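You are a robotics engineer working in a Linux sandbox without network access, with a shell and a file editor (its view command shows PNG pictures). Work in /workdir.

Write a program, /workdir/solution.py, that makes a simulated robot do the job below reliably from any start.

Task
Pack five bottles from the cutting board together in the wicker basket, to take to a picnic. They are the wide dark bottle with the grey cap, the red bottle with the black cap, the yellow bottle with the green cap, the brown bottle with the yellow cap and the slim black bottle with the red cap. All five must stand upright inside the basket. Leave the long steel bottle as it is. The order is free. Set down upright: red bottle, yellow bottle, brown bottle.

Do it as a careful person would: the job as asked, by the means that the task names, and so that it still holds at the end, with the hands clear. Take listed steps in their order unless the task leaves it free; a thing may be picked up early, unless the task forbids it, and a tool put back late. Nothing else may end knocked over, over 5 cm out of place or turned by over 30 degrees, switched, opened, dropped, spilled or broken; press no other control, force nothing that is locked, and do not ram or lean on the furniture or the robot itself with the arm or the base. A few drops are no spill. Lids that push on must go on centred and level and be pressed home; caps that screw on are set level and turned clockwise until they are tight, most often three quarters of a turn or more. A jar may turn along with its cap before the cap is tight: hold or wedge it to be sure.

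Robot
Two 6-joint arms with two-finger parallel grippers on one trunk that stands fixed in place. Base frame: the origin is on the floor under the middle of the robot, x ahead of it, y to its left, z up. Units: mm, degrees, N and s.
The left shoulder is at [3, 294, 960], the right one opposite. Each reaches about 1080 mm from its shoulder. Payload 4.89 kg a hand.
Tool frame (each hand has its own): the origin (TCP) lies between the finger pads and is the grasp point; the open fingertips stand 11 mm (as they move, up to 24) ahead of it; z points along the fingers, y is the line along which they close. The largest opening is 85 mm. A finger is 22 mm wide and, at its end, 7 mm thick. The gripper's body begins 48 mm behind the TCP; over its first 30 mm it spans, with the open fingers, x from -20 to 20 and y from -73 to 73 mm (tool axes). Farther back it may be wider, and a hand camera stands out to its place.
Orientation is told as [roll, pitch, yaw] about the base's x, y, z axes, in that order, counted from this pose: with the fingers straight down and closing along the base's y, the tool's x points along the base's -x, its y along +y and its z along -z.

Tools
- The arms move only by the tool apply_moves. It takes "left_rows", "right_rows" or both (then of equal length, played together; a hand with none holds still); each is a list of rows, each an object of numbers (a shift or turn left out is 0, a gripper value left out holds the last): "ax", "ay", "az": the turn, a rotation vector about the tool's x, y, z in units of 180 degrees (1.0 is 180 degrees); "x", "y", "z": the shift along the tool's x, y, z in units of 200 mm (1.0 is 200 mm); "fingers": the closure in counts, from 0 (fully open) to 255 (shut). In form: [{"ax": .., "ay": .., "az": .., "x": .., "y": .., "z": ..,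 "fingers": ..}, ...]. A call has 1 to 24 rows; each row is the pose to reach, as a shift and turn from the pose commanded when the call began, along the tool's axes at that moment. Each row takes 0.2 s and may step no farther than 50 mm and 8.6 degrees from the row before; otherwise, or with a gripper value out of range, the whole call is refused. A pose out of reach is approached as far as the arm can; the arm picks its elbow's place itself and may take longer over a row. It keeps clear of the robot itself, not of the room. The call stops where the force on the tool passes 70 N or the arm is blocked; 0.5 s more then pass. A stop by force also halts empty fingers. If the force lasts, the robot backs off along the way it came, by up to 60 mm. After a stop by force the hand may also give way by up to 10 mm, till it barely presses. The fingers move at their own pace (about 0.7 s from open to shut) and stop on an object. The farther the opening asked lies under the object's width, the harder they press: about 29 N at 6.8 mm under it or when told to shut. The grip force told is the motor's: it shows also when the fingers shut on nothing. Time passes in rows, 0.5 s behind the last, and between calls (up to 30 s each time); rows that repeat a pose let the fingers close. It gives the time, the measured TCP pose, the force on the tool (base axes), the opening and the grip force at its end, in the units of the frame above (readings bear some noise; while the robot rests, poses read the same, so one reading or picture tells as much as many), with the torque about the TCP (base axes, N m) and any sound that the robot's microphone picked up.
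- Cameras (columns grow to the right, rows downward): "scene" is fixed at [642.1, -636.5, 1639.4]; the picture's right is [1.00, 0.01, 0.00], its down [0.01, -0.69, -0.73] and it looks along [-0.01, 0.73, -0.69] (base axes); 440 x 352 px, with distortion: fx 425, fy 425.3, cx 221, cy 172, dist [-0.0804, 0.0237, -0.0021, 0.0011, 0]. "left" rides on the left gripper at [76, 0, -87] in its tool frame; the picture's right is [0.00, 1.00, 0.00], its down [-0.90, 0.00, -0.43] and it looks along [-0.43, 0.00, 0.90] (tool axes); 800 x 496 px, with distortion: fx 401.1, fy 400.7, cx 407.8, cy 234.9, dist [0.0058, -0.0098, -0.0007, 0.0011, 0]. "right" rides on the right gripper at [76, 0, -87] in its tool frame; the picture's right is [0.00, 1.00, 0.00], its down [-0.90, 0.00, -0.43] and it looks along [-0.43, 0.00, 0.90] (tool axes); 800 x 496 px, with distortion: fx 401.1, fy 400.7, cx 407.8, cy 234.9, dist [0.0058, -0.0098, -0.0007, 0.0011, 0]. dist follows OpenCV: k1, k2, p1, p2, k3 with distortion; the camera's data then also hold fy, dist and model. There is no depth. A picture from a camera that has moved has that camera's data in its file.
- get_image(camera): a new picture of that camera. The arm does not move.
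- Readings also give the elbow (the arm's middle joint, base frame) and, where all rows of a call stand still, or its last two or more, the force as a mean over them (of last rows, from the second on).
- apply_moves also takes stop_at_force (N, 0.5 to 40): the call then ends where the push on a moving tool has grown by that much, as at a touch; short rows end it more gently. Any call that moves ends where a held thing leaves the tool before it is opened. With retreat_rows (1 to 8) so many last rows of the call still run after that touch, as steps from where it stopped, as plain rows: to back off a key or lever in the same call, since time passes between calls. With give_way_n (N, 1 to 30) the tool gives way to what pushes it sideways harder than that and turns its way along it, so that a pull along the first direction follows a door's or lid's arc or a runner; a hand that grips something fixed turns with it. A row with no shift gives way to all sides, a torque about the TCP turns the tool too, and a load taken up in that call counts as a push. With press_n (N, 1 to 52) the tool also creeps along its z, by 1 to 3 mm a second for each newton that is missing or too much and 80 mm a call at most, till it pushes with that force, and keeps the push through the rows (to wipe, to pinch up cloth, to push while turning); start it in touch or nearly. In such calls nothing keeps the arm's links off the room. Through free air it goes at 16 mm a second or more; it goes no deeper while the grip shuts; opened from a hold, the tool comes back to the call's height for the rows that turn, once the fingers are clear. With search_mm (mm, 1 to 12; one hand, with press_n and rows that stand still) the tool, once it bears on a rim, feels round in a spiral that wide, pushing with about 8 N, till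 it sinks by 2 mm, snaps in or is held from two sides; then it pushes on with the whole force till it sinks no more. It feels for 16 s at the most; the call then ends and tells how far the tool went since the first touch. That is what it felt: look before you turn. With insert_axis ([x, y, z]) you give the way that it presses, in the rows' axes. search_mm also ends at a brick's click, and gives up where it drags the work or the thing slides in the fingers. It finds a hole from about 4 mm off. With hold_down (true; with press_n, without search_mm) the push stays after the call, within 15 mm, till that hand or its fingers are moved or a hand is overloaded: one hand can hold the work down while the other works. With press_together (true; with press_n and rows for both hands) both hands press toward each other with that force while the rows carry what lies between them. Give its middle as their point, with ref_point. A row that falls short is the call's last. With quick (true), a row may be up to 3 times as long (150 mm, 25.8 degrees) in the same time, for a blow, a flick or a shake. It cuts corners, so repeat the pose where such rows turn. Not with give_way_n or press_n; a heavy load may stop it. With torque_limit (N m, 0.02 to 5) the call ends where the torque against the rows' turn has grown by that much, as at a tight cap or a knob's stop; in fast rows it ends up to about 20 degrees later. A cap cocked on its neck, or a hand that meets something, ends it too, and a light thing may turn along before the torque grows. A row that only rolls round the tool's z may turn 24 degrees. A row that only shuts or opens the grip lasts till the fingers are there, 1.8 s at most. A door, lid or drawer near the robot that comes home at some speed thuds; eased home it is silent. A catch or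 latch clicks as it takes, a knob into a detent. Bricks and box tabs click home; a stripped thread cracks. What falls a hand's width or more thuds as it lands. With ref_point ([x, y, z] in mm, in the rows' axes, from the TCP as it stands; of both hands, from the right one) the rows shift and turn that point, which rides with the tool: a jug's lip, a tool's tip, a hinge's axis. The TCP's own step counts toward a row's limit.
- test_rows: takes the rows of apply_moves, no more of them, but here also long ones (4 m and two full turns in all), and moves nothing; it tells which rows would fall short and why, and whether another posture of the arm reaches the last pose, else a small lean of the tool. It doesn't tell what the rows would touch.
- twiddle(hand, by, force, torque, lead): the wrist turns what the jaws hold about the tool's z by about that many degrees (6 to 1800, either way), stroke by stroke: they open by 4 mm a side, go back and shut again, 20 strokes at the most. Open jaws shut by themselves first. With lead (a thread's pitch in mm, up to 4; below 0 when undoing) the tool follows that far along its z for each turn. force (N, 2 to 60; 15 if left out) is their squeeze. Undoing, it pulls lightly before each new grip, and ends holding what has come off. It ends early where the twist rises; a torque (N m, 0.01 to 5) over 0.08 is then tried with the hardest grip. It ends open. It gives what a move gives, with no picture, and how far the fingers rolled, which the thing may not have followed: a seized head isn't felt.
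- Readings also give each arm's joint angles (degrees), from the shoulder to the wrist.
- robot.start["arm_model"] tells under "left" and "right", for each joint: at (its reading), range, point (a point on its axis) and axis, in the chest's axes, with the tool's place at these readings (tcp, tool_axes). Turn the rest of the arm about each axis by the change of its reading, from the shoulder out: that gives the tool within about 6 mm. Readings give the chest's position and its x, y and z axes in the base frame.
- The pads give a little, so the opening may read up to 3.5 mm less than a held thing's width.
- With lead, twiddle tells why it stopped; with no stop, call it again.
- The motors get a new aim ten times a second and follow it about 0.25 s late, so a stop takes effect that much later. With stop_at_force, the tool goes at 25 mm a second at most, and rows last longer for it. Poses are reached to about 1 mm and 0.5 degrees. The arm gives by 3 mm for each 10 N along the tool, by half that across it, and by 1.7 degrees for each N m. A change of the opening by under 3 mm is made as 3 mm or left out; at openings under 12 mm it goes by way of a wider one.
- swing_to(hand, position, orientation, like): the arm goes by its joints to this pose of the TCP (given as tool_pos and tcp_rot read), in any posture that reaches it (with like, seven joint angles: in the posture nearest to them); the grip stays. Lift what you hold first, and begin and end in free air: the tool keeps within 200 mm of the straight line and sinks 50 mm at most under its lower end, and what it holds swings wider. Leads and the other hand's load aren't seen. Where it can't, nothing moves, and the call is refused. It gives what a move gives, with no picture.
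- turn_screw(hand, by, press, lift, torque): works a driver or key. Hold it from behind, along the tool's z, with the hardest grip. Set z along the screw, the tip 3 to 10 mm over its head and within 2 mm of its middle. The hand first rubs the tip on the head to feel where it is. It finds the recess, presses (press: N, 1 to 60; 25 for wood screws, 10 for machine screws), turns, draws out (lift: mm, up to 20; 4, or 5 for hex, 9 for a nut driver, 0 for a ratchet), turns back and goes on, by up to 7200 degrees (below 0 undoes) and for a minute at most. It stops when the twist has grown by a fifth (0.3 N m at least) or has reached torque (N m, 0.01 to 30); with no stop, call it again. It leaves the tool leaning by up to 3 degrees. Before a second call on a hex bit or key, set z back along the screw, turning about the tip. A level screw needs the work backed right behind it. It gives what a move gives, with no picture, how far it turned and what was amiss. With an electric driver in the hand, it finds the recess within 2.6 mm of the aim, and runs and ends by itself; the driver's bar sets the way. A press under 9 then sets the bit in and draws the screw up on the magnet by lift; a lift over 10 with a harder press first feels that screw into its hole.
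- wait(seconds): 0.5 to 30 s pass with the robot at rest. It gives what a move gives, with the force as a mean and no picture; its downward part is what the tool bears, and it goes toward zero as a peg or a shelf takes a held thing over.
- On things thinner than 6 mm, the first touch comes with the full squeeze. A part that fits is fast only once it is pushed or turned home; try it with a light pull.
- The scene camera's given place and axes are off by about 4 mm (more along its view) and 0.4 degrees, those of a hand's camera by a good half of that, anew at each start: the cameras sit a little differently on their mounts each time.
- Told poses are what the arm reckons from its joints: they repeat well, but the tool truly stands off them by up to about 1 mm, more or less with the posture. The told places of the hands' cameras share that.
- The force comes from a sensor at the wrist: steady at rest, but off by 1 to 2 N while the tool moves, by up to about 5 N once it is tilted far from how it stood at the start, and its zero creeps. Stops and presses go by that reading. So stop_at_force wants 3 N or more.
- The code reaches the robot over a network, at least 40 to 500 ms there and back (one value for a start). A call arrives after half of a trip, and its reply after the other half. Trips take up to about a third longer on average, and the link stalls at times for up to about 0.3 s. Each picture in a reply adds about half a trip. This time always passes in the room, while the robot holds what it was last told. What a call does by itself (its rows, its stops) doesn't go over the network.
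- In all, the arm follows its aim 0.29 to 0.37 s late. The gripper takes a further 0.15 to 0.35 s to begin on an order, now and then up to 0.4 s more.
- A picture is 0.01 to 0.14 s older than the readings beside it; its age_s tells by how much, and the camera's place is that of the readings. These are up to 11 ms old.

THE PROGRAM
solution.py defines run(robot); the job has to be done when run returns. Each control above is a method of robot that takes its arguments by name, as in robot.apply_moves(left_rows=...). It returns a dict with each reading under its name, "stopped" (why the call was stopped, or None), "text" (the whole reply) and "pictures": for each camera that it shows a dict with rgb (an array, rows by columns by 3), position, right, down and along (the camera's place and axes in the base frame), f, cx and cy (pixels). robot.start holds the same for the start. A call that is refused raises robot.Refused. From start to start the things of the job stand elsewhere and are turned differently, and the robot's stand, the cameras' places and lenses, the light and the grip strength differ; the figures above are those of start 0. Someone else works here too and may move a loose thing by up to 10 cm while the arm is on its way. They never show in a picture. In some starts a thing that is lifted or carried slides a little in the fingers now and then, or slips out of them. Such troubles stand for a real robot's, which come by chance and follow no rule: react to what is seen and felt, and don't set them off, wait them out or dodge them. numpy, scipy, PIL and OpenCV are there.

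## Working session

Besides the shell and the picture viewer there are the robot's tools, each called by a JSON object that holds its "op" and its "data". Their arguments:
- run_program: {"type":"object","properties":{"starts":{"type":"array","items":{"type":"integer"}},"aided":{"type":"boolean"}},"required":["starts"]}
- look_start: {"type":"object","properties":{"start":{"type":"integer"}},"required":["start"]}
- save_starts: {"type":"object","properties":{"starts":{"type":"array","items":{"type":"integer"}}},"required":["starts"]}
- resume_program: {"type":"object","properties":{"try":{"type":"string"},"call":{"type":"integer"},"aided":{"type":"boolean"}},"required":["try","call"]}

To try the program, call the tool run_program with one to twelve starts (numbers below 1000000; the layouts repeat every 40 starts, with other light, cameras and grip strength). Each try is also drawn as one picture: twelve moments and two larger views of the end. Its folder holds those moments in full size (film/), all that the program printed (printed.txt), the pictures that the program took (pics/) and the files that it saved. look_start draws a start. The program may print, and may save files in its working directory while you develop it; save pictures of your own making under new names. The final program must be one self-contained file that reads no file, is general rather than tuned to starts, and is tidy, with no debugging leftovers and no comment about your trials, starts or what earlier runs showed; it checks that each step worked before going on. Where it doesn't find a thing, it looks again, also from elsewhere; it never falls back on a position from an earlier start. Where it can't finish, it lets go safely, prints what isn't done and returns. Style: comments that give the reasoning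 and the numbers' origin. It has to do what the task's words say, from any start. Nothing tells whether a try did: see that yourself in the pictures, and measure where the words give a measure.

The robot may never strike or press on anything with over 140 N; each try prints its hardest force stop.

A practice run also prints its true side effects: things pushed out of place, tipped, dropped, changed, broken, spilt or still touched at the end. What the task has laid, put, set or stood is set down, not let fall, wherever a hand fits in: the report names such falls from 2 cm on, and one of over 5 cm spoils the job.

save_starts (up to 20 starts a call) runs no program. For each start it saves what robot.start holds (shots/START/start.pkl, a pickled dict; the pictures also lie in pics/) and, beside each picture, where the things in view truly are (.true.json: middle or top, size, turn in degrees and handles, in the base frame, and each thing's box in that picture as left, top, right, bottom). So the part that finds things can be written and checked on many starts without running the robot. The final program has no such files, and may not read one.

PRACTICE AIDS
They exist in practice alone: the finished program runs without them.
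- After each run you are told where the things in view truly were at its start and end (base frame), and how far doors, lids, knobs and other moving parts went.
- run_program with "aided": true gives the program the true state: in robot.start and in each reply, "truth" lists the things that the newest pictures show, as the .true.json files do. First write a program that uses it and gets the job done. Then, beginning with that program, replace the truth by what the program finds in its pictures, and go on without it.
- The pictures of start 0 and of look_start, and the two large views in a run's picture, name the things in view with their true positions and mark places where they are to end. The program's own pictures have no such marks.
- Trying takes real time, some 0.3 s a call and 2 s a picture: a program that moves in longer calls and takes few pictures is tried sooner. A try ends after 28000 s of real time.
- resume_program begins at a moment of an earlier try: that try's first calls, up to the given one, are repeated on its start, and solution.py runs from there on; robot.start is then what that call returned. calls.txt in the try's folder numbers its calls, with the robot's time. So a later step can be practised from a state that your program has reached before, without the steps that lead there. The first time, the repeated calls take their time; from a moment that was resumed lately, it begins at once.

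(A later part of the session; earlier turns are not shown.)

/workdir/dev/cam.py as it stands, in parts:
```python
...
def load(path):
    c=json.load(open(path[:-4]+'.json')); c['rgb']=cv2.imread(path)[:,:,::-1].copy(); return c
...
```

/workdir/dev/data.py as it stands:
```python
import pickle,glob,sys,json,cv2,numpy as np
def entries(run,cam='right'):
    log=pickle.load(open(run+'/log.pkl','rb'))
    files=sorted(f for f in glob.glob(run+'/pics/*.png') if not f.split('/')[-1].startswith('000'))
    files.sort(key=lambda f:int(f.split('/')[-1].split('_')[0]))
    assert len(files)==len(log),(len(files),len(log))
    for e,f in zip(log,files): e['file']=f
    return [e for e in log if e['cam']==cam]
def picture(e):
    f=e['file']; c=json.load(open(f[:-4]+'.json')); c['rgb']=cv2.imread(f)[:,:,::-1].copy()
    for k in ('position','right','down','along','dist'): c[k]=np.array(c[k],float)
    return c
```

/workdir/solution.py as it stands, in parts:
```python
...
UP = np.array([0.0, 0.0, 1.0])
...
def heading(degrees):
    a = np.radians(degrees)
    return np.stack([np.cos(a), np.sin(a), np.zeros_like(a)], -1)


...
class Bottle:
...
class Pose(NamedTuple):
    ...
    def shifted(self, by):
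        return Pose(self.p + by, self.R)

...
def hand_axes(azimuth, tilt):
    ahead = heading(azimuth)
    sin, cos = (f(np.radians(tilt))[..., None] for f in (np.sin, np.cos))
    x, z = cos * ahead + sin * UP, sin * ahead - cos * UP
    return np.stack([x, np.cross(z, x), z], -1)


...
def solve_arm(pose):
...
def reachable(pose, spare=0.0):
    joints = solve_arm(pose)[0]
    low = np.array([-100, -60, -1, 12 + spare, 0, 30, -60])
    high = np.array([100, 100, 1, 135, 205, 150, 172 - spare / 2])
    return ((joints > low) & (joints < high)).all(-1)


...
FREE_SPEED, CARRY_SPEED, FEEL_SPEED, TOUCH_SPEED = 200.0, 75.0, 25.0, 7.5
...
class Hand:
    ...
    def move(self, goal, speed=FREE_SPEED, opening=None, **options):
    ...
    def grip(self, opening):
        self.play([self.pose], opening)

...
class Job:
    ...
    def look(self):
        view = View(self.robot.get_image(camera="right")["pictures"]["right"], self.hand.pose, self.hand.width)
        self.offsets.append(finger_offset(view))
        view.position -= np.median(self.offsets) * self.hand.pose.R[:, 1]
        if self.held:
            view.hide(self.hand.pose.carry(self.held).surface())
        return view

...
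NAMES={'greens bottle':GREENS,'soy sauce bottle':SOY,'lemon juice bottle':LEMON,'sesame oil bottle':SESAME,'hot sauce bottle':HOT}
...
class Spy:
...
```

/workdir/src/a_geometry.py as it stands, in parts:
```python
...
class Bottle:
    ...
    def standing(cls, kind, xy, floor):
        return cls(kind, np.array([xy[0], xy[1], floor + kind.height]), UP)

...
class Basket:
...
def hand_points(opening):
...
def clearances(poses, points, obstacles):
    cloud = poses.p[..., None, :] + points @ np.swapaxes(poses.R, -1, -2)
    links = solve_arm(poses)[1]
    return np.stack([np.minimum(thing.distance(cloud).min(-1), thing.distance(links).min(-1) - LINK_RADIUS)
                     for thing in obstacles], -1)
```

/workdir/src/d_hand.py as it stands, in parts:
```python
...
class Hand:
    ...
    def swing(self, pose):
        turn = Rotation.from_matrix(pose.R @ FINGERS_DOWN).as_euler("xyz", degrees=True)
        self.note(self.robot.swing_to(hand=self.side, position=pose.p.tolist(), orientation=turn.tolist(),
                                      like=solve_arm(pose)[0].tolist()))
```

```bash
cd /workdir && cat src/e_job.py; cat dev/build.sh; cat dev/spy.py; cat dev/common.py
```

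```text
PARKED = Pose(np.array([300.0, 230.0, 1300.0]), FINGERS_DOWN)
FIRST_LOOKS = [(600, -160, 1370, 45, 47), (600, -160, 1370, 10, 47), (560, -100, 1370, 75, 47)]
LOOKOUTS = [(-190, -180, 1390, 50, 47), (-110, -250, 1390, 70, 48), (-260, -120, 1390, 30, 48), (-140, -60, 1360, 50, 35)]
ROUNDS = 20


class Setback(Exception):
    """An attempt has to be given up."""


def lookout(row, origin=(0, 0)):
    return Pose(np.add(row[:3], [*origin, 0.0]), hand_axes(*np.array(row[3:], float)))


class Job:
    def __init__(self, robot):
        self.robot, self.hand = robot, Hand(robot, "right")
        self.offsets = []
        self.board = self.basket = self.held = None
        self.room, self.bottles = [], {}
        self.failed_grasps = []

    def look(self):
        view = View(self.robot.get_image(camera="right")["pictures"]["right"], self.hand.pose, self.hand.width)
        self.offsets.append(finger_offset(view))
        view.position -= np.median(self.offsets) * self.hand.pose.R[:, 1]
        if self.held:
            view.hide(self.hand.pose.carry(self.held).surface())
        return view

    def obstacles(self):
        return [*self.room, *filter(None, [self.basket]), *self.bottles.values()]

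    def is_packed(self, bottle):
        return self.basket.depth_inside(bottle.top) > bottle.kind.radius - 10

    def packed(self):
        return [bottle for bottle in self.bottles.values() if self.is_packed(bottle)]

    def follow(self, route, speed, opening=None):
        if route is None:
            raise Setback("there is no free way")
        for pose in route:
            arrived = self.hand.move(pose, speed, opening)
            self.check_hold()
            if not arrived:
                raise Setback(f"the arm did not arrive ({self.hand.stopped})")

    def check_hold(self):
        if self.held and (self.hand.width < 2 * self.held.kind.cap_radius - 8 or "left the tool" in str(self.hand.stopped)):
            lost, self.held = self.hand.pose.carry(self.held), None
            self.bottles[lost.kind] = Bottle.standing(lost.kind, lost.top, self.basket.floor(lost.top))
            raise Setback(f"the {lost.kind.name} slipped out of the fingers")

    def travel(self, goal, opening=FULL_OPENING):
        self.follow(find_route(self.hand.pose, goal, hand_points(FULL_OPENING), self.obstacles()), FREE_SPEED, opening)

    def carry(self, goal):
        self.follow(carry_route(self.hand.pose, goal, self.held, self.obstacles()), CARRY_SPEED)

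    def get_ready(self):
        Hand(self.robot, "left").move(PARKED)
        views = []
        for row in FIRST_LOOKS:
            self.hand.swing(lookout(row))
            views.append(self.look())
            self.board, score = find_board(views, lookout(row).p)
            if score > 0.12:
                self.room = room_blocks(self.board)
                return
        raise Setback("the cutting board is not to be seen")

    def survey(self, expected):
        views, found, basket = [], {}, None
        for row in LOOKOUTS:
            self.travel(lookout(row, self.board))
            views.append(self.look())
            fit, score, seen = find_basket(views, self.board)
            if score < 0.33 or seen < 0.6:
                continue
            basket = fit
            for kind in KINDS:
                bottle = (found.get(kind) or kind in expected and confirm(views[-1], expected[kind], expected.values())
                          or find_standing(views, kind, self.board, basket))
                if bottle:
                    found[kind] = Bottle.standing(kind, bottle.top, basket.floor(bottle.top))
            if len(found) == len(KINDS):
                break
        if not basket:
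            raise Setback("the basket is not to be seen")
        self.basket, self.bottles = basket, found
        return views

    def choose_step(self):
        packed = self.packed()
        waiting = [bottle for bottle in self.bottles.values() if bottle not in packed]
        tried = set()
        steps = possible_steps(waiting, packed, self.basket, self.room)
        for step in sorted(steps, key=lambda step: step.cost + 0.03 * self.failed_grasps.count(step.grasp)):
            if step.grasp not in tried:
                tried.add(step.grasp)
                bottle = self.bottles[step.kind]
                grasp = cap_grasp(bottle, step.pick_axes)
                target = Bottle.standing(step.kind, self.basket.world(step.places[step.kind]), BASKET_FLOOR_Z)
                if carry_route(grasp, cap_grasp(target, step.drop_axes).shifted(LIFT * UP), grasp.relative(bottle),
                               [thing for thing in self.obstacles() if thing is not bottle]):
                    return step
        raise Setback("no bottle can be taken and packed without touching something")

    def hover_over(self, grasp):
        height = max(bottle.top[2] for bottle in self.bottles.values()) + 35
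        for back in range(60, 200, 20):
            hover = grasp.shifted(-back * grasp.R[:, 2])
            hover = hover.shifted(max(height - hover.p[2], 0) * UP)
            if reachable(hover, 3):
                return hover
        return grasp.shifted(-60 * grasp.R[:, 2])

    def pick(self, kind, axes):
        opening = pick_opening(kind)
        hover = self.hover_over(cap_grasp(self.bottles[kind], axes))
        self.travel(hover, opening)
        view = self.look()
        for bottle in list(self.bottles.values()):
            if np.linalg.norm(bottle.top - self.bottles[kind].top) < 130 and not self.is_packed(bottle):
                seen = confirm(view, bottle, self.bottles.values())
                if seen is False or not seen and bottle.kind is kind:
                    del self.bottles[bottle.kind]
                    raise Setback(f"the {bottle.kind.name} is no longer where it was")
                if bottle.kind is kind:
                    self.bottles[kind] = seen
        others = [thing for thing in self.obstacles() if thing is not self.bottles[kind]]
        grasp = cap_grasp(self.bottles[kind], axes)
        route = find_route(self.hand.pose, grasp, hand_points(opening), others)
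        self.follow(route and route[:-1], CARRY_SPEED)
        arrived = self.hand.move(grasp, FEEL_SPEED, stop_at_force=8)
        bottle = arrived and confirm(self.look(), self.bottles[kind], reach=6)
        if bottle:
            self.hand.settle(cap_grasp(bottle, axes))
            self.hand.grip(0)
            if -4.5 < self.hand.width - 2 * kind.cap_radius < 2.5:
                self.held = self.hand.pose.relative(bottle)
                self.held.top[1] = 0
                del self.bottles[kind]
                return
            self.hand.grip(opening)
        self.hand.move(hover, CARRY_SPEED)
        del self.bottles[kind]
        raise Setback(f"the {kind.name} was not between the fingers")

    def pose_to_stand(self, xy, floor, axes):
        """The hand's pose with which the held bottle stands at xy."""
        return Pose(np.array([*xy[:2], floor]) - axes @ self.held.foot, axes)

    def lower(self, goal):
        self.hand.settle(Pose(np.array([*goal.p[:2], self.hand.pose.p[2]]), goal.R))
        last_touch = 0.0
        for _ in range(6):
            if self.hand.pose.p[2] > goal.p[2] + 25:
                self.hand.move(goal.shifted(22 * UP), FEEL_SPEED, stop_at_force=5)
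            else:
                self.hand.move(goal.shifted(-10 * UP), TOUCH_SPEED, stop_at_force=4)
            self.check_hold()
            if self.hand.stopped:
                touch = self.hand.pose.p[2] - goal.p[2]
                if abs(touch - last_touch) < 2:
                    return touch < 30
                last_touch = touch
        return False

    def let_go(self):
        bottle, self.held = self.hand.pose.carry(self.held), None
        self.hand.grip(release_opening(bottle.kind))
        self.bottles[bottle.kind] = Bottle.standing(bottle.kind, bottle.top, self.basket.floor(bottle.top))
        self.rise(85)

    def rise(self, height):
        rises = [rise for rise in range(0, height + 1, 5) if reachable(self.hand.pose.shifted(rise * UP), -3)]
        self.hand.move(self.hand.pose.shifted(max(rises, default=0) * UP), CARRY_SPEED)

    def follow_basket(self, basket):
        for bottle in self.packed():
            self.bottles[bottle.kind] = Bottle.standing(bottle.kind, basket.world(self.basket.local(bottle.top)), BASKET_FLOOR_Z)
        self.basket = basket

    def place(self, step):
        kind, places, axes = step.kind, step.places, step.drop_axes
        for _ in range(4):
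            self.carry(self.pose_to_stand(self.basket.world(places[kind]), BASKET_FLOOR_Z + LIFT, axes))
            view = self.look()
            basket, score, seen = refit_basket([view], self.basket)
            if score < 0.3 and seen > 0.1:
                raise Setback("the basket is no longer where it was")
            self.follow_basket(basket)
            for bottle in self.packed():
                self.bottles[bottle.kind] = confirm(view, bottle, self.bottles.values(), reach=4.5) or bottle
            gap, places = widen_gaps(list(places), np.array(list(places.values())),
                                     {b.kind: self.basket.local(b.top) for b in self.packed()})
            if self.lower(self.pose_to_stand(self.basket.world(places[kind]), BASKET_FLOOR_Z, axes)):
                return self.let_go()
        raise Setback(f"the {kind.name} does not go down to the basket's floor")

    def put_back(self, grasp):
        self.carry(grasp.shifted(40 * UP))
        self.lower(grasp)
        self.let_go()

    def pack_one(self):
        step = self.choose_step()
        self.failed_grasps.append(step.grasp)
        self.pick(step.kind, step.pick_axes)
        grasp = self.hand.pose
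        try:
            self.place(step)
        finally:
            if self.held:
                self.put_back(grasp)

    def work(self):
        self.get_ready()
        for _ in range(ROUNDS):
            try:
                self.survey(self.bottles)
                if len(self.packed()) == len(KINDS):
                    self.survey({})
                if len(self.packed()) == len(self.bottles):
                    return
                self.pack_one()
            except Setback as why:
                print(f"Trying again: {why}.")
                self.rise(60)


def run(robot):
    job = Job(robot)
    try:
        job.work()
    except (Setback, robot.Refused) as why:
        print(f"Stopping: {why}.")
    done = [bottle.kind for bottle in job.packed()] if job.basket else []
    missing = [kind.name for kind in KINDS if kind not in done]
    print("Not standing in the basket: " + ", ".join(missing) + "." if missing else "All five bottles stand in the basket.")
cd /workdir; cat src/*.py > solution.py; for f in "$@"; do cat dev/$f.py >> solution.py; done; python -m py_compile solution.py && rm -rf __pycache__; wc -l solution.py


# ---------------- development wrapper: logs calls and the truth, the job itself never sees the truth
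import pickle,time,traceback
NAMES={'greens bottle':GREENS,'soy sauce bottle':SOY,'lemon juice bottle':LEMON,'sesame oil bottle':SESAME,'hot sauce bottle':HOT}
LOG=open('dev.log','w',buffering=1)
def dlog(*a): print(*a,file=LOG)
np.set_printoptions(precision=1,suppress=True,linewidth=200)
class Spy:
    def __init__(s,robot):
        s.r=robot; s.start=robot.start; s.Refused=robot.Refused; s.n=0; s.T={}; s.last=robot.start; s.log=[]; s.eat(robot.start)
    def eat(s,r):
        tr=r.get('truth') or []
        if isinstance(tr,dict): tr=tr.get('things',sum([v if isinstance(v,list) else v.get('things',[]) for v in tr.values() if isinstance(v,(list,dict))],[]))
        for t in tr:
            if 'centre' in t:
                o=s.T.get(t['name'])
                if o and 'cap' not in t['name'] and (np.linalg.norm(np.subtract(o['centre'],t['centre']))>1.5 or o.get('tilt')!=t.get('tilt')): dlog('      truth',t['name'],o['centre'],'->',t['centre'],'tilt',t.get('tilt'),'yaw',t.get('yaw'))
                s.T[t['name']]=t
        return tr
    def __getattr__(s,k):
        f=getattr(s.r,k)
        def g(**a):
            r=f(**a); s.n+=1
            if 'right_tool_pos' in r:
                s.last=r; dlog(f"    [{s.n}] {k} t={r['clock']} p={r['right_tool_pos']} o={r['right_tcp_rot']} w={r['right_width']} F={r['right_wrist_force']} T={r['right_ft_torque']}",(r['stopped'] or '')[:110],[l for l in r['text'].split('\n') if 'sound' in l or 'heard' in l] or '')
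            tr=s.eat(r)
            if k=='get_image':
                dlog(f'    [{s.n}] picture {len(s.log)}')
                s.log.append(dict(n=s.n,cam=a['camera'],truth=tr,known=dict(s.T),p=s.last['right_tool_pos'],o=s.last['right_tcp_rot'],w=s.last['right_width'])); pickle.dump(s.log,open('log.pkl','wb'))
            return r
        return g
def true_xy(job,k):
    t=job.robot.T.get([n for n in NAMES if NAMES[n] is k][0]); return np.array(t['centre'][:2]) if t else np.zeros(2)
def wrap(name,before=None,after=None):
    f=getattr(Job,name)
    def g(self,*a,**k):
        dlog('>',name,before(self,*a) if before else '')
        try: r=f(self,*a,**k)
        except Exception as e: dlog('!',name,repr(e)); raise
        if after: dlog('<',name,after(self,r))
        return r
    setattr(Job,name,g)
def angles(R): return int(round(np.degrees(np.arctan2(-R[0,1],R[1,1])))),int(round(np.degrees(np.arctan2(R[2,0],-R[2,2]))))
def bask_err(j):
    t=j.robot.T.get('woven basket'); return (j.basket.middle-t['centre'][:2],round((j.basket.yaw-t['yaw']+90)%180-90,1)) if t else None
wrap('survey',after=lambda j,r:f"views {len(r)} off {np.median(j.offsets):.2f} board {j.board} basket err {bask_err(j)} "+' '.join(f'{k.name.split()[0]}{b.top[:2]-true_xy(j,k)}' for k,b in j.bottles.items()))
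wrap('choose_step',after=lambda j,s:f'{s.kind.name} cost {s.cost:.3f} pick {angles(s.pick_axes)} drop {angles(s.drop_axes)} at {s.places[s.kind]}')
wrap('pick',after=lambda j,r:f'err {(np.r_[j.hand.pose.carry(j.held).top[:2]-true_xy(j,j.held.kind),0])@j.hand.pose.R} w {j.hand.width}')
wrap('lower',before=lambda j,g:f'aim {g.carry(j.held).foot} local {j.basket.local(g.carry(j.held).foot)} basket err {bask_err(j)} held err {j.hand.pose.carry(j.held).top[:2]-true_xy(j,j.held.kind)}',after=lambda j,r:f'{r} foot {j.hand.pose.carry(j.held).foot}')
wrap('put_back')
_rb=refit_basket
def refit_basket(v,b):
    r=_rb(v,b); dlog(f'      rim score {r[1]:.2f} seen {r[2]:.2f}'); return r
_s=confirm
def confirm(v,b,o=(),reach=12):
    r=_s(v,b,o,reach); f=sight(v,b,reach); dlog(f'      confirm {b.kind.name} {bool(r) if r is not None else None} cap {f.cap:.2f} body {f.body:.2f} seen {f.seen:.2f} dist {np.linalg.norm(v.position-b.top):.0f}'); return r
_run=run
def run(robot):
    try: _run(Spy(robot))
    except Exception: print(traceback.format_exc()[-900:])
import sys; sys.path.insert(0,'/workdir/dev')
from data import *; from mont import mont
for f in ('a_geometry','b_vision'): exec(open(f'/workdir/src/{f}.py').read())
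NAMES={'greens bottle':GREENS,'soy sauce bottle':SOY,'lemon juice bottle':LEMON,'sesame oil bottle':SESAME,'hot sauce bottle':HOT}
RUNS=['/workdir/runs/003_start0']+[f'/workdir/runs/004_start{i}' for i in range(1,13)]
def pose_of(e): return Pose(np.array(e['p']),Rotation.from_euler('xyz',e['o'],degrees=True).as_matrix()@FINGERS_DOWN)
def view_of(e):
    c=picture(e); v=View(c,pose_of(e),min(e['w'],85.)); v.rgb=c['rgb']; return v
def true_bottles(e):
    out={}
    for t in e['truth']:
        if t['name'] in NAMES and 'centre' in t:
            k=NAMES[t['name']]; out[k]=(Bottle(k,np.array(t['centre'])+UP*(k.height-(143 if k is GREENS else k.height)/2),UP),t['tilt'])
    return out
def true_basket(e):
    t=e['known']['woven basket']; return Basket(np.array(t['centre'][:2]),t['yaw']%180)
def true_board(e): return np.array(e['known']['freezer door']['centre'][:2])+[335,-552]
def draw(v,im,pts,col=(0,255,255),r=1):
    for p in v.pixels(np.reshape(pts,(-1,3))): cv2.circle(im,(int(round(p[0]*16)),int(round(p[1]*16))),r*16,col,-1,cv2.LINE_AA,4)
```

```bash
cd /workdir && cat dev/data.py dev/tplan.py dev/mont.py; ls runs; ls runs/006_start17; cat runs/006_start5/dev.log | tail -40 | cut -c1-220
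```

```text
import pickle,glob,sys,json,cv2,numpy as np
def entries(run,cam='right'):
    log=pickle.load(open(run+'/log.pkl','rb'))
    files=sorted(f for f in glob.glob(run+'/pics/*.png') if not f.split('/')[-1].startswith('000'))
    files.sort(key=lambda f:int(f.split('/')[-1].split('_')[0]))
    assert len(files)==len(log),(len(files),len(log))
    for e,f in zip(log,files): e['file']=f
    return [e for e in log if e['cam']==cam]
def picture(e):
    f=e['file']; c=json.load(open(f[:-4]+'.json')); c['rgb']=cv2.imread(f)[:,:,::-1].copy()
    for k in ('position','right','down','along','dist'): c[k]=np.array(c[k],float)
    return c
import sys,time,json,glob
for f in sorted(glob.glob('/workdir/src/*.py')): exec(open(f).read())
from multiprocessing import Pool
NAMES={'greens bottle':GREENS,'soy sauce bottle':SOY,'lemon juice bottle':LEMON,'sesame oil bottle':SESAME,'hot sauce bottle':HOT}
def angles(R): return int(round(np.degrees(np.arctan2(-R[0,1],R[1,1])))),int(round(np.degrees(np.arctan2(R[2,0],-R[2,2]))))
def layout(i):
    T={}
    for f in glob.glob(f'/workdir/shots/{i%20}/pics/*.true.json'):
        t=json.load(open(f)); t=t if isinstance(t,list) else t['things']
        for x in t:
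            if 'centre' in x or x['name'] not in T: T[x['name']]=x
    b=T['woven basket']; basket=Basket(np.array(b.get('centre',b.get('top'))[:2]),b['yaw']%180)
    board=np.array(T['freezer door']['centre'][:2])+[330,-552] if 'freezer door' in T else np.round((basket.middle+[125,82]-[805,-8])/50)*50+[805,-8]
    if i<20 and all(n in T for n in NAMES): return board,basket,{k:Bottle.standing(k,T[n]['centre'],BOARD_Z) for n,k in NAMES.items()}
    r=np.random.default_rng(i); B={}
    for k in KINDS:
        while 1:
            b=Bottle.standing(k,board+r.uniform([-175,-175],[150,178]),BOARD_Z); l=b.top[:2]-board
            if (l[0]<110-k.radius or l[1]>110+k.radius) and -basket.depth_inside(b.top)>k.radius+22 and all(np.linalg.norm((b.top-o.top)[:2])>k.radius+o.kind.radius+18 for o in B.values()): B[k]=b; break
    return board,basket,B
def do(i):
    j=Job.__new__(Job); j.board,j.basket,j.bottles=layout(i); j.room=room_blocks(j.board); out=f'{i}: '; t0=time.time()
    for n in range(5):
        try: s=j.choose_step()
        except Setback as e: out+=f' FAIL {e} {[b.top[:2].round() for b in j.bottles.values() if not j.is_packed(b)]}'; break
        b=j.bottles[s.kind]; g=cap_grasp(b,s.pick_axes); h=j.hover_over(g); L=lookout(LOOKOUTS[0],j.board)
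        r1=find_route(L,h,hand_points(85.3),j.obstacles()); del j.bottles[s.kind]; ob=j.obstacles()
        r2=find_route(h,g,hand_points(pick_opening(s.kind)),ob)
        t=Bottle.standing(s.kind,j.basket.world(s.places[s.kind]),BASKET_FLOOR_Z); d=cap_grasp(t,s.drop_axes)
        r3=carry_route(g,d.shifted(LIFT*UP),g.relative(b),ob)
        c1=clearances(g,hand_points(pick_opening(s.kind)),ob).min(); c2=clearances(d,hand_points(release_opening(s.kind)),ob).min()
        j.bottles[s.kind]=t; r4=find_route(d.shifted(85*UP),L,hand_points(85.3),j.obstacles())
        out+=f"{s.kind.name[:3]} t{angles(g.R)[1]} c{c1:.0f}/{c2:.0f} up{r3[0].p[2]-g.p[2]:.0f} r{''.join(str(len(r)) if r else 'X' for r in(r1,r2,r3,r4))}| "
    return out+f'{time.time()-t0:.0f}s'
if __name__=='__main__':
    with Pool(2) as p:
        for o in p.imap(do,range(int(sys.argv[1]),int(sys.argv[2]))): print(o,flush=True)
import sys,cv2,numpy as np
def mont(ims,cols,out,scale=1):
    h=max(i.shape[0] for i in ims);w=max(i.shape[1] for i in ims)
    ims=[cv2.copyMakeBorder(i,0,h-i.shape[0],0,w-i.shape[1],0) for i in ims]
    while len(ims)%cols: ims.append(np.zeros_like(ims[0]))
    m=np.vstack([np.hstack(ims[i:i+cols]) for i in range(0,len(ims),cols)])
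    if scale!=1: m=cv2.resize(m,None,fx=scale,fy=scale,interpolation=cv2.INTER_AREA)
    cv2.imwrite(out,m)
if __name__=='__main__':
    ims=[]
    for f in sys.argv[3:]:
        im=cv2.imread(f); cv2.putText(im,f.split('/')[-1][:-4],(5,20),0,0.6,(0,255,0),2); ims.append(im)
    mont(ims,int(sys.argv[1]),'/workdir/dev/o.png',float(sys.argv[2]))
002_start0
003_start0
004_start1
004_start10
004_start11
004_start12
004_start2
004_start3
004_start4
004_start5
004_start6
004_start7
004_start8
004_start9
005_start1
005_start11
005_start13
005_start14
006_start14
006_start15
006_start16
006_start17
006_start18
006_start19
006_start4
006_start5
calls.txt
dev.log
film
film.png
log.pkl
pics
printed.txt
solution.py
    [124] apply_moves t=317.3 p=[617.7, -139.9, 1449.3] o=[-0.2, 47.3, -129.7] w=85.3 F=[1.0, -1.7, 3.5] T=[-0.11, 0.3, 0.2]  
> survey 
    [125] apply_moves t=319.2 p=[618.2, -139.5, 1390.2] o=[0.2, 47.0, -129.9] w=85.3 F=[0.8, -2.1, 3.6] T=[-0.09, 0.3, 0.21]  
    [126] picture 33
      rim score 0.57 seen 1.00
      confirm wide dark bottle True cap 0.87 body 1.00 seen 1.00 dist 436
      confirm slim black bottle True cap 0.76 body 1.00 seen 1.00 dist 424
      confirm yellow bottle True cap 0.75 body 1.00 seen 1.00 dist 460
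      confirm brown bottle True cap 0.84 body 1.00 seen 1.00 dist 432
      confirm red bottle True cap 0.81 body 1.00 seen 1.00 dist 503
< survey views 1 off 1.70 board [808.  40.] basket err (array([-0.7,  1.3]), np.float64(0.5)) wide[-1.6 -0.6] slim[-2.2 -0.7] yellow[-2.1  0.2] brown[-2.  -0.6] red[-1.9 -1.2]
> choose_step 
! choose_step Setback('no bottle can be taken and packed without touching something')
    [127] apply_moves t=323.0 p=[618.1, -139.5, 1450.0] o=[0.2, 46.9, -129.9] w=85.3 F=[0.9, -2.3, 2.8] T=[0.01, 0.27, 0.21]  
> survey 
    [128] apply_moves t=325.0 p=[618.1, -139.7, 1390.7] o=[0.2, 47.0, -129.9] w=85.3 F=[1.0, -1.8, 3.7] T=[-0.13, 0.32, 0.21]  
    [129] picture 34
      rim score 0.57 seen 1.00
      confirm wide dark bottle True cap 0.86 body 1.00 seen 1.00 dist 436
      confirm slim black bottle True cap 0.76 body 1.00 seen 1.00 dist 425
      confirm yellow bottle True cap 0.75 body 1.00 seen 1.00 dist 460
      confirm brown bottle True cap 0.84 body 1.00 seen 1.00 dist 432
      confirm red bottle True cap 0.81 body 1.00 seen 1.00 dist 504
< survey views 1 off 1.70 board [808.  40.] basket err (array([-0.7,  1. ]), np.float64(0.5)) wide[-1.9 -0.6] slim[-2.2 -0.7] yellow[-1.5 -0.4] brown[-2.  -0.6] red[-1.9 -1.2]
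> choose_step 
! choose_step Setback('no bottle can be taken and packed without touching something')
    [130] apply_moves t=328.8 p=[618.4, -139.9, 1450.2] o=[0.2, 46.9, -129.9] w=85.3 F=[0.6, -1.9, 3.2] T=[-0.08, 0.25, 0.17]  
> survey 
    [131] apply_moves t=330.7 p=[618.2, -139.8, 1390.4] o=[0.2, 47.0, -129.9] w=85.3 F=[0.5, -2.2, 3.8] T=[-0.08, 0.27, 0.2]  
    [132] picture 35
      rim score 0.58 seen 1.00
      confirm wide dark bottle True cap 0.87 body 1.00 seen 1.00 dist 436
      confirm slim black bottle True cap 0.77 body 1.00 seen 1.00 dist 424
      confirm yellow bottle True cap 0.75 body 1.00 seen 1.00 dist 459
      confirm brown bottle True cap 0.84 body 1.00 seen 1.00 dist 432
      confirm red bottle True cap 0.82 body 1.00 seen 1.00 dist 503
< survey views 1 off 1.70 board [808.  40.] basket err (array([-0.7,  1. ]), np.float64(0.5)) wide[-1.9 -0.6] slim[-2.2 -1. ] yellow[-1.8 -0.1] brown[-2.  -0.6] red[-1.9 -1.2]
> choose_step 
! choose_step Setback('no bottle can be taken and packed without touching something')
    [133] apply_moves t=334.4 p=[618.0, -140.0, 1450.1] o=[0.2, 46.9, -129.9] w=85.3 F=[0.8, -2.0, 2.9] T=[-0.04, 0.25, 0.2]  
```

```bash
cd /workdir && python - <<'E'
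import pickle
for r in ['006_start17','006_start16','006_start14']:
    L=pickle.load(open(f'runs/{r}/log.pkl','rb'))
    print(r,len(L))
    for k,t in L[-1]['known'].items():
        if 'bottle' in k or 'basket' in k or 'cap' in k: print('  ',t)
E
tail -5 runs/006_start17/calls.txt; tail -5 runs/006_start16/calls.txt
```

```text
006_start17 74
   {'name': 'greens bottle', 'centre': [767.0, -123.0, 1011.0], 'size': [74.0, 74.0, 143.0], 'yaw': -128.0, 'tilt': 0, 'foot_top_z': [939.0, 1082.0]}
   {'name': 'hot sauce bottle', 'centre': [708.0, -146.0, 1014.0], 'size': [44.0, 44.0, 150.0], 'yaw': -117.0, 'tilt': 0, 'foot_top_z': [939.0, 1089.0]}
   {'name': 'lemon juice bottle', 'centre': [722.0, -28.0, 1009.0], 'size': [50.0, 50.0, 140.0], 'yaw': -77.0, 'tilt': 0, 'foot_top_z': [939.0, 1079.0]}
   {'name': 'sesame oil bottle', 'centre': [713.0, -83.0, 1014.0], 'size': [48.0, 48.0, 150.0], 'yaw': 10.0, 'tilt': 0, 'foot_top_z': [939.0, 1089.0]}
   {'name': 'soy sauce bottle', 'centre': [902.0, 166.0, 961.0], 'size': [56.0, 56.0, 180.0], 'yaw': -69.0, 'tilt': 90, 'foot_top_z': [929.0, 994.0]}
   {'name': 'dish soap spray bottle', 'centre': [575.0, -903.0, 1056.0], 'size': [92.0, 96.0, 285.0], 'yaw': -152.0, 'tilt': 0, 'foot_top_z': [914.0, 1199.0]}
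   {'name': 'greens bottle cap', 'centre': [767.0, -123.0, 1078.0], 'size': [59.0, 59.0, 16.0], 'yaw': -128.0, 'tilt': 0, 'foot_top_z': [1069.0, 1086.0]}
   {'name': 'woven basket', 'centre': [748.0, -88.0, 984.0], 'size': [196.0, 146.0, 100.0], 'yaw': 87.0, 'tilt': 0, 'foot_top_z': [934.0, 1034.0]}
   {'name': 'steel bottle', 'centre': [1009.0, 6.0, 968.0], 'size': [70.0, 70.0, 233.0], 'yaw': 0.0, 'tilt': 90, 'foot_top_z': [925.0, 1011.0]}
   {'name': 'steel bottle cap', 'centre': [1009.0, 114.0, 968.0], 'size': [52.0, 52.0, 25.0], 'yaw': 0.0, 'tilt': 90, 'foot_top_z': [936.0, 1000.0]}
006_start16 31
   {'name': 'greens bottle', 'centre': [702.0, -65.0, 1011.0], 'size': [74.0, 74.0, 143.0], 'yaw': -126.0, 'tilt': 0, 'foot_top_z': [939.0, 1082.0]}
   {'name': 'hot sauce bottle', 'centre': [643.0, -95.0, 1014.0], 'size': [44.0, 44.0, 150.0], 'yaw': -100.0, 'tilt': 0, 'foot_top_z': [939.0, 1089.0]}
   {'name': 'lemon juice bottle', 'centre': [717.0, 151.0, 959.0], 'size': [50.0, 50.0, 140.0], 'yaw': -51.0, 'tilt': 90, 'foot_top_z': [925.0, 993.0]}
   {'name': 'sesame oil bottle', 'centre': [642.0, -31.0, 1014.0], 'size': [48.0, 48.0, 150.0], 'yaw': 136.0, 'tilt': 0, 'foot_top_z': [939.0, 1089.0]}
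   {'name': 'soy sauce bottle', 'centre': [684.0, -142.0, 1029.0], 'size': [56.0, 56.0, 180.0], 'yaw': -137.0, 'tilt': 0, 'foot_top_z': [939.0, 1119.0]}
   {'name': 'woven basket', 'centre': [680.0, -90.0, 984.0], 'size': [196.0, 146.0, 100.0], 'yaw': -90.0, 'tilt': 0, 'foot_top_z': [934.0, 1034.0]}
   {'name': 'greens bottle cap', 'centre': [702.0, -65.0, 1078.0], 'size': [59.0, 59.0, 16.0], 'yaw': -126.0, 'tilt': 0, 'foot_top_z': [1069.0, 1086.0]}
   {'name': 'steel bottle cap', 'centre': [957.0, 64.0, 968.0], 'size': [52.0, 52.0, 25.0], 'yaw': -1.0, 'tilt': 90, 'foot_top_z': [937.0, 999.0]}
   {'name': 'steel bottle', 'centre': [957.0, -44.0, 968.0], 'size': [70.0, 70.0, 233.0], 'yaw': -1.0, 'tilt': 90, 'foot_top_z': [926.0, 1010.0]}
006_start14 47
   {'name': 'greens bottle', 'centre': [676.0, -131.0, 1010.0], 'size': [74.0, 74.0, 143.0], 'yaw': 118.0, 'tilt': 50, 'foot_top_z': [931.0, 1090.0]}
   {'name': 'hot sauce bottle', 'centre': [815.0, 137.0, 1009.0], 'size': [44.0, 44.0, 150.0], 'yaw': 112.0, 'tilt': 0, 'foot_top_z': [934.0, 1084.0]}
   {'name': 'lemon juice bottle', 'centre': [639.0, -80.0, 1009.0], 'size': [50.0, 50.0, 140.0], 'yaw': -31.0, 'tilt': 0, 'foot_top_z': [939.0, 1079.0]}
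   {'name': 'sesame oil bottle', 'centre': [641.0, -29.0, 1014.0], 'size': [48.0, 48.0, 150.0], 'yaw': 83.0, 'tilt': 0, 'foot_top_z': [939.0, 1089.0]}
   {'name': 'soy sauce bottle', 'centre': [703.0, -41.0, 1029.0], 'size': [56.0, 56.0, 180.0], 'yaw': 16.0, 'tilt': 0, 'foot_top_z': [939.0, 1119.0]}
   {'name': 'woven basket', 'centre': [679.0, -90.0, 984.0], 'size': [196.0, 146.0, 100.0], 'yaw': -90.0, 'tilt': 0, 'foot_top_z': [934.0, 1034.0]}
   {'name': 'greens bottle cap', 'centre': [635.0, -161.0, 1053.0], 'size': [59.0, 59.0, 16.0], 'yaw': 118.0, 'tilt': 50, 'foot_top_z': [1022.0, 1085.0]}
   {'name': 'steel bottle cap', 'centre': [961.0, 64.0, 968.0], 'size': [52.0, 52.0, 25.0], 'yaw': 0.0, 'tilt': 90, 'foot_top_z': [936.0, 1001.0]}
   {'name': 'steel bottle', 'centre': [961.0, -44.0, 968.0], 'size': [70.0, 70.0, 233.0], 'yaw': 0.0, 'tilt': 90, 'foot_top_z': [924.0, 1012.0]}
212 488.8 s apply_moves
213 489.0 s get_image
214 493.5 s apply_moves
215 493.6 s get_image
216 496.4 s apply_moves
106 256.9 s get_image
107 260.0 s apply_moves
108 260.0 s get_image
109 262.7 s apply_moves
110 262.8 s get_image
```

View /workdir/runs/006_start17/film.png

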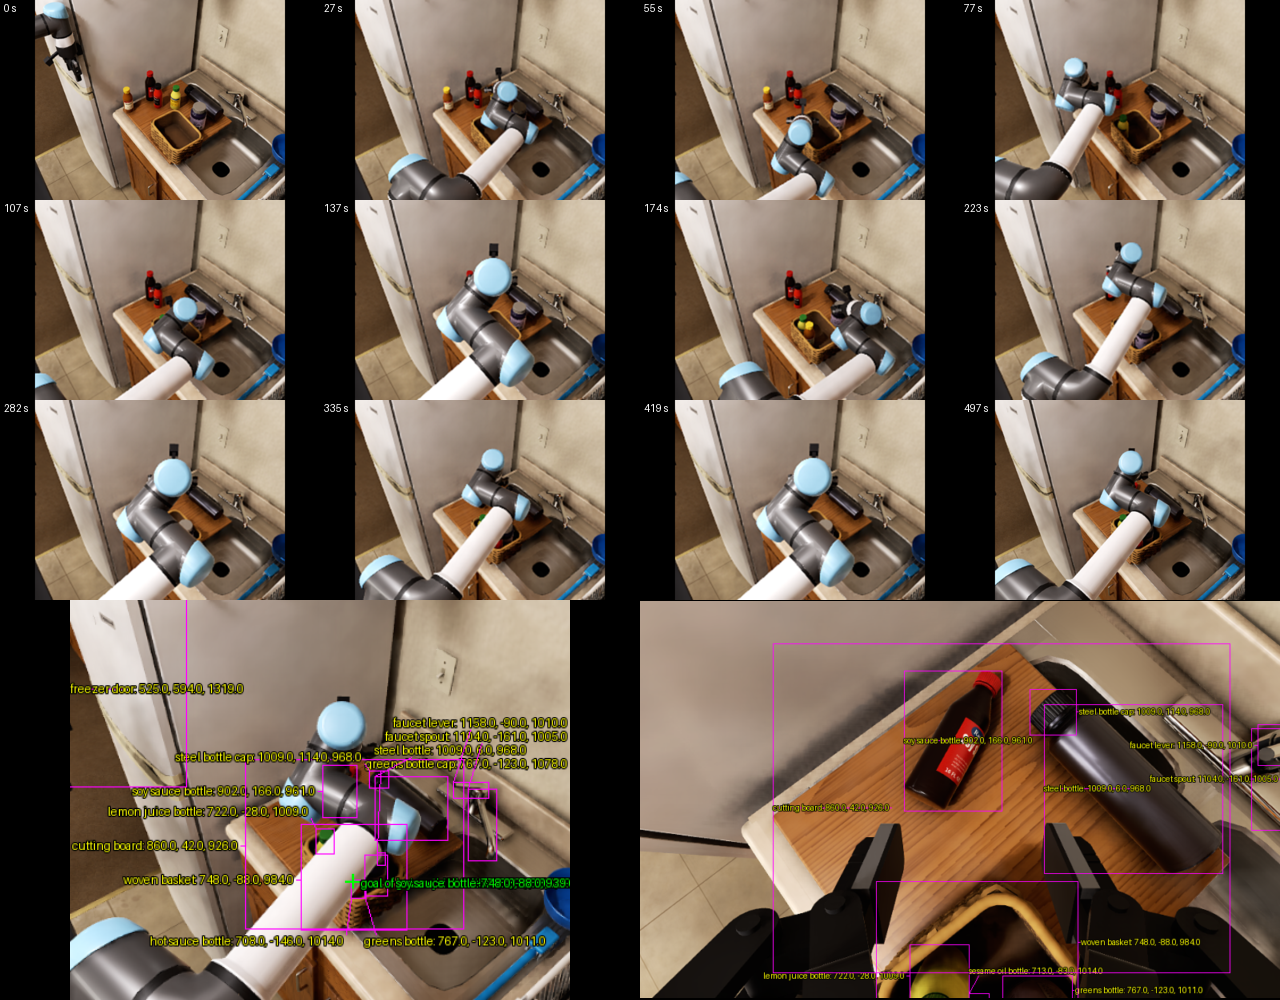

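```bash
cd /workdir && for r in 006_start17 006_start16 006_start14; do ls runs/$r/pics/*.png | sort -t/ -k4 -n | tail -5; done; python dev/mont.py 2 1 $(ls runs/006_start16/pics/*.png | sort -t/ -k4 -n | tail -4)
```

```text
runs/006_start17/pics/246_right.png
runs/006_start17/pics/248_right.png
runs/006_start17/pics/251_right.png
runs/006_start17/pics/253_right.png
runs/006_start17/pics/256_right.png
runs/006_start16/pics/123_right.png
runs/006_start16/pics/132_right.png
runs/006_start16/pics/134_right.png
runs/006_start16/pics/137_right.png
runs/006_start16/pics/139_right.png
runs/006_start14/pics/230_right.png
runs/006_start14/pics/234_right.png
runs/006_start14/pics/237_right.png
runs/006_start14/pics/240_right.png
runs/006_start14/pics/243_right.png
```

View /workdir/dev/o.png

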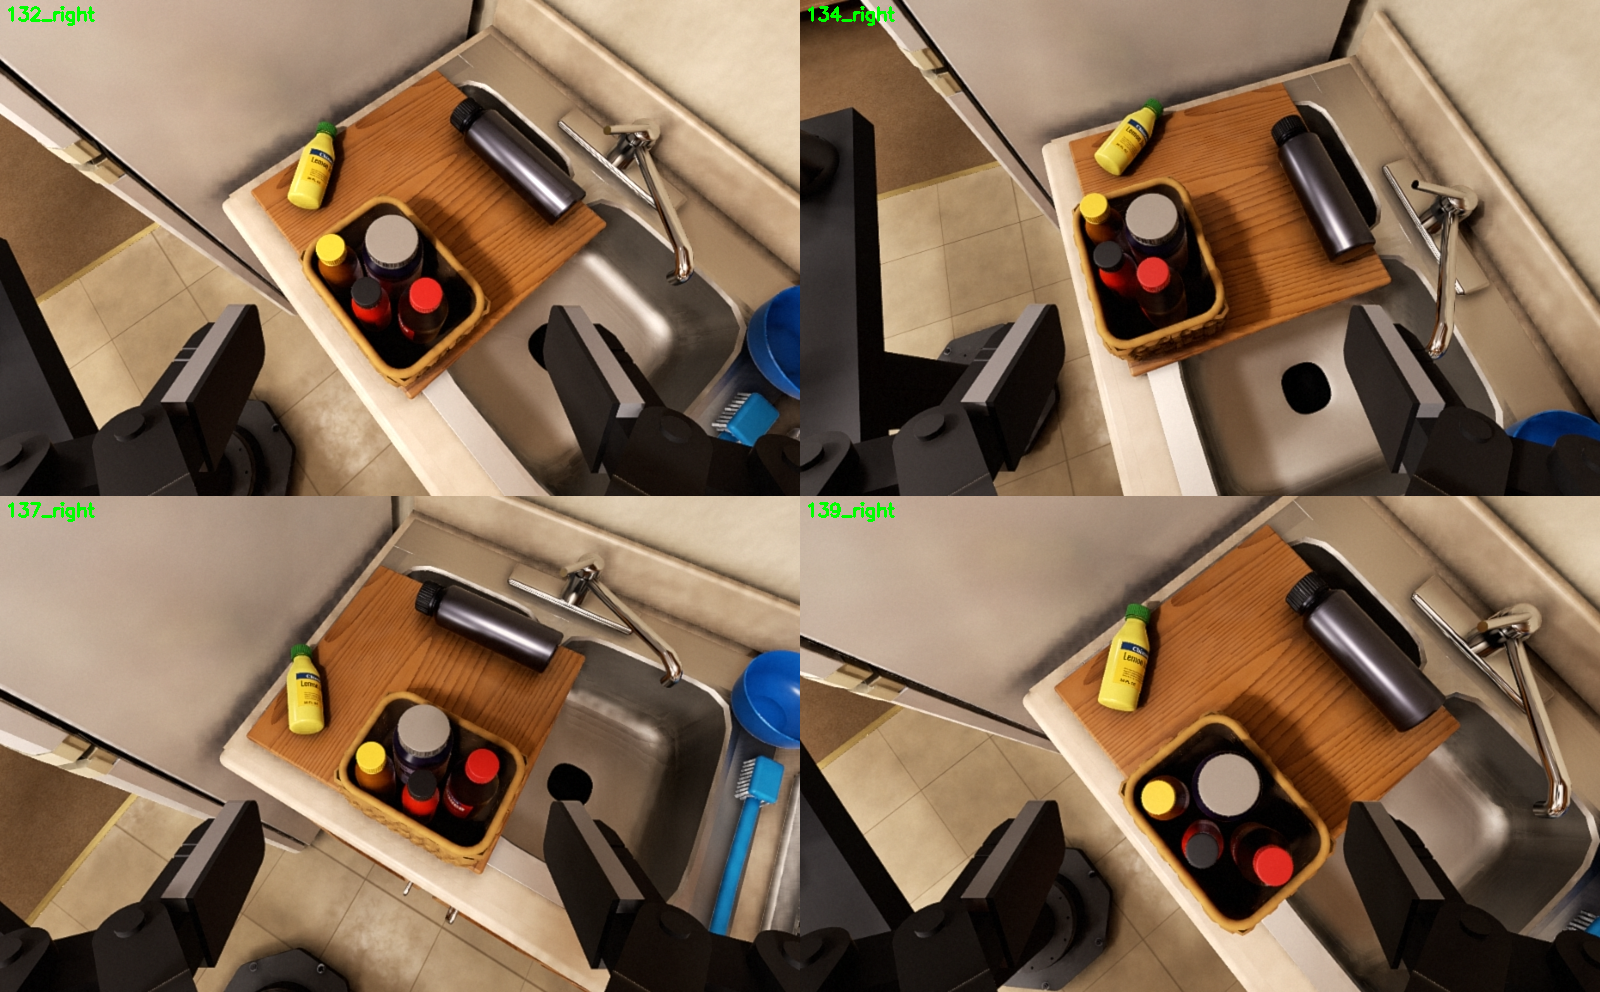

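```bash
cd /workdir && cp solution.py dev/last_solution.py && cat > dev/exp1.py <<'E'

def run(robot):
    robot=Spy(robot); job=Job(robot); h=job.hand
    job.look()
    name=[n for n in NAMES if n in robot.T and robot.T[n]['tilt']>60][0]; k=NAMES[name]; t=robot.T[name]
    a=heading(np.array(t['yaw']+90.)); c=np.array(t['centre'])
    b=Bottle(k,c+a*k.height/2,a); print(name,t)
    for tilt in (0,10,20,30,40,50,60):
        axes=hand_axes(np.array(t['yaw']+90.),np.array(float(tilt)))
        g=Pose(b.top-k.grip_depth*a-12*axes[:,2],axes)
        if reachable(g,3) and reachable(g.shifted(90*UP),3): break
    print('tilt',tilt,g.p,solve_arm(g)[0])
    hov=g.shifted(-80*axes[:,2])
    h.move(Pose(np.array([*(0.5*hov.p+0.5*h.pose.p)[:2],1250]),h.pose.R))
    h.move(hov,opening=55); job.look()
    h.move(g,FEEL_SPEED,stop_at_force=8); job.look()
    h.grip(0); print('w',h.width); job.look(); print(robot.T[name])
    for up in (10,30,60,90):
        h.move(g.shifted(up*UP),CARRY_SPEED); job.look(); print(up,robot.T[name]['centre'],robot.T[name]['tilt'],h.width,robot.last['right_wrist_force'],robot.last['right_ft_torque'])
    robot.wait(seconds=5); job.look(); print(robot.T[name]['centre'],robot.T[name]['tilt'])
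E
sh dev/build.sh spy exp1; grep -n "apply_moves" runs/006_start17/calls.txt | tail -3; grep -n -B2 -A3 "survey" runs/006_start17/dev.log | tail -20 | cut -c1-160
```

```text
1056 solution.py
212:212 488.8 s apply_moves
214:214 493.5 s apply_moves
216:216 496.4 s apply_moves
512-    [206] picture 69
513-      rim score 0.55 seen 1.00
514:< survey views 2 off 2.95 board [860.  40.] basket err (array([1.1, 2.5]), np.float64(-0.8)) wide[1.5 0.8] yellow[1.4 2. ] brown[0.9 1.9] red[ 1.6 -0.7] sli
515-> choose_step 
516-< choose_step slim black bottle cost 0.953 pick (-130, 30) drop (-120, 30) at [ 38.7 -30. ]
517-> pick 
--
521-! pick Setback('the slim black bottle is no longer where it was')
522-    [209] apply_moves t=482.4 p=[812.6, 41.0, 1222.9] o=[-0.2, 29.9, -130.0] w=55.2 F=[1.9, 0.0, 0.4] T=[-0.06, 0.24, 0.09]  
523:> survey 
524-    [210] apply_moves t=485.9 p=[668.7, -139.7, 1389.6] o=[0.3, 47.2, -130.0] w=85.1 F=[2.9, 0.3, 0.8] T=[-0.15, 0.32, 0.22]  
525-    [211] picture 71
526-      rim score 0.57 seen 1.00
--
532-    [213] picture 72
533-      rim score 0.55 seen 1.00
534:< survey views 2 off 2.95 board [860.  40.] basket err (array([1.5, 2.5]), np.float64(-0.6)) wide[1.8 0.8] yellow[1.4 2. ] brown[1.2 1.6] red[ 1.6 -0.7] sli
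535-> choose_step 
536-< choose_step slim black bottle cost 0.930 pick (-130, 40) drop (-100, 40) at [ 38.8 -29.9]
537-> pick 
```

{"op": "resume_program", "data": {"try": "006_start16", "call": 109, "aided": true}}

```text
start 16: the program ran to its end; ended at 288 s after 18 calls; force stops 0; side effects: lemon juice bottle tipped; woven basket was pushed out of place; lemon juice bottle is still touched; picture: runs/007_start16/film.png
truly, at the start (base frame, mm): greens bottle middle [828.0, -149.0, 1005.0], turned 174.0 degrees; woven basket top [680.0, -90.0, 939.0], turned -90.0 degrees; hot sauce bottle middle [645.0, 60.0, 1009.0], turned -90.0 degrees; lemon juice bottle middle [647.0, 125.0, 1004.0], turned 0.0 degrees; sesame oil bottle middle [778.0, 140.0, 1009.0], turned 144.0 degrees; soy sauce bottle middle [841.0, 21.0, 1024.0], turned 174.0 degrees; woven basket middle [680.0, -90.0, 984.0], turned -90.0 degrees; greens bottle cap middle [828.0, -149.0, 1072.0], turned 174.0 degrees; freezer door middle [475.0, 544.0, 1319.0], turned to 0.0 degrees (shut 0.0, open 115.0); cutting board middle [810.0, -8.0, 926.0], turned -90.0 degrees; sweetener box middle [614.0, -595.0, 992.0], turned -98.0 degrees
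truly, at the end (base frame, mm): greens bottle middle [769.0, -43.0, 1010.0], turned -126.0 degrees; hot sauce bottle middle [711.0, -73.0, 1014.0], turned -100.0 degrees; lemon juice bottle middle [740.0, 169.0, 1045.0], turned -50.0 degrees; sesame oil bottle middle [711.0, -8.0, 1014.0], turned 136.0 degrees; soy sauce bottle middle [752.0, -120.0, 1029.0], turned -137.0 degrees; greens bottle cap middle [769.0, -43.0, 1077.0], turned -126.0 degrees; cutting board middle [810.0, -8.0, 926.0], turned -90.0 degrees; steel bottle cap middle [958.0, 64.0, 968.0], turned -1.0 degrees; woven basket middle [753.0, -67.0, 984.0], turned -89.0 degrees; steel bottle middle [958.0, -44.0, 968.0], turned -1.0 degrees; freezer door middle [475.0, 544.0, 1319.0], turned to 0.0 degrees (shut 0.0, open 115.0)
truly, parts that move: freezer door turns from 0 (shut) to 115 (open) degrees: 0 at the start, 0 to 0 on the way, 0 at the end; disposal switch turns from 0 (shut) to 44 (open) degrees: -0 at the start, -0 to -0 on the way, -0 at the end; faucet lever turns from 0 (shut) to 32 (open) degrees: -0 at the start, -0 to -0 on the way, -0 at the end; faucet spout turns from 0 (shut) to 95 (open) degrees: 0 at the start, 0 to 0 on the way, 0 at the end
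lemon juice bottle {'name': 'lemon juice bottle', 'centre': [717.0, 151.0, 959.0], 'size': [50.0, 50.0, 140.0], 'yaw': -51.0, 'tilt': 90, 'foot_top_z': [925.0, 993.0]}
tilt 60 [755.6 182.2 965. ] [ 30.6  50.8   0.   75.  185.5  82.7 175.8]
w 46.4
{'name': 'lemon juice bottle', 'centre': [740.0, 169.0, 959.0], 'size': [50.0, 50.0, 140.0], 'yaw': -50.0, 'tilt': 90, 'foot_top_z': [925.0, 993.0]}
10 [740.0, 170.0, 961.0] 90 46.4 [6.1, 3.1, 1.3] [-0.4, 0.82, 0.1]
30 [741.0, 169.0, 986.0] 90 46.4 [5.7, 2.6, 0.9] [-0.33, 0.77, 0.12]
60 [740.0, 169.0, 1016.0] 90 46.4 [5.7, 2.7, 1.2] [-0.36, 0.8, 0.12]
90 [740.0, 169.0, 1045.0] 90 46.4 [5.4, 2.6, 0.9] [-0.33, 0.75, 0.09]
[740.0, 169.0, 1045.0] 90
```

```bash
cd /workdir && cat > dev/exp1.py <<'E'

def run(robot):
    robot=Spy(robot); job=Job(robot); h=job.hand
    job.look()
    name=[n for n in NAMES if n in robot.T and robot.T[n]['tilt']>60][0]; k=NAMES[name]; t=robot.T[name]
    a=heading(np.array(t['yaw']+90.)); c=np.array(t['centre'])
    b=Bottle(k,c+a*k.height/2,a)
    w=robot.T['woven basket']; basket=Basket(np.array(w['centre'][:2]),w['yaw'])
    obs=[basket]+[Bottle.standing(NAMES[n],robot.T[n]['centre'],939) for n in NAMES if n!=name and n in robot.T]
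    opts=[]
    for flip in (1,-1):
      for tilt in (0,10,20,30,40,50,60):
        axes=hand_axes(np.array(t['yaw']+90.),np.array(float(tilt)))*[flip,flip,1]
        g=Pose(b.top-k.grip_depth*a-12*axes[:,2],axes)
        q=solve_arm(g)[0]; c=clearances(g,hand_points(55),obs+[b]).min()
        if reachable(g,3) and reachable(g.shifted(90*UP),3) and c>5: opts.append((tilt,flip,g,c))
    print([(o[0],o[1],round(o[3])) for o in opts])
    tilt,flip,g,c=min(opts,key=lambda o:o[0]); axes=g.R
    hov=g.shifted(-80*axes[:,2])
    h.move(Pose(np.array([*(0.5*hov.p+0.5*h.pose.p)[:2],1280]),h.pose.R))
    h.swing(Pose(h.pose.p,axes))
    h.move(hov,opening=55); job.look()
    h.move(g,FEEL_SPEED,stop_at_force=8); job.look()
    h.grip(0); print('w',h.width); job.look(); print(robot.T[name])
    for up in (10,30,60,90):
        h.move(g.shifted(up*UP),CARRY_SPEED); job.look(); print(up,robot.T[name]['centre'],robot.T[name]['tilt'],h.width,robot.last['right_wrist_force'],robot.last['right_ft_torque'])
    robot.wait(seconds=5); job.look(); print(robot.T[name]['centre'],robot.T[name]['tilt'])
E
sh dev/build.sh spy exp1
```

```text
1063 solution.py
```

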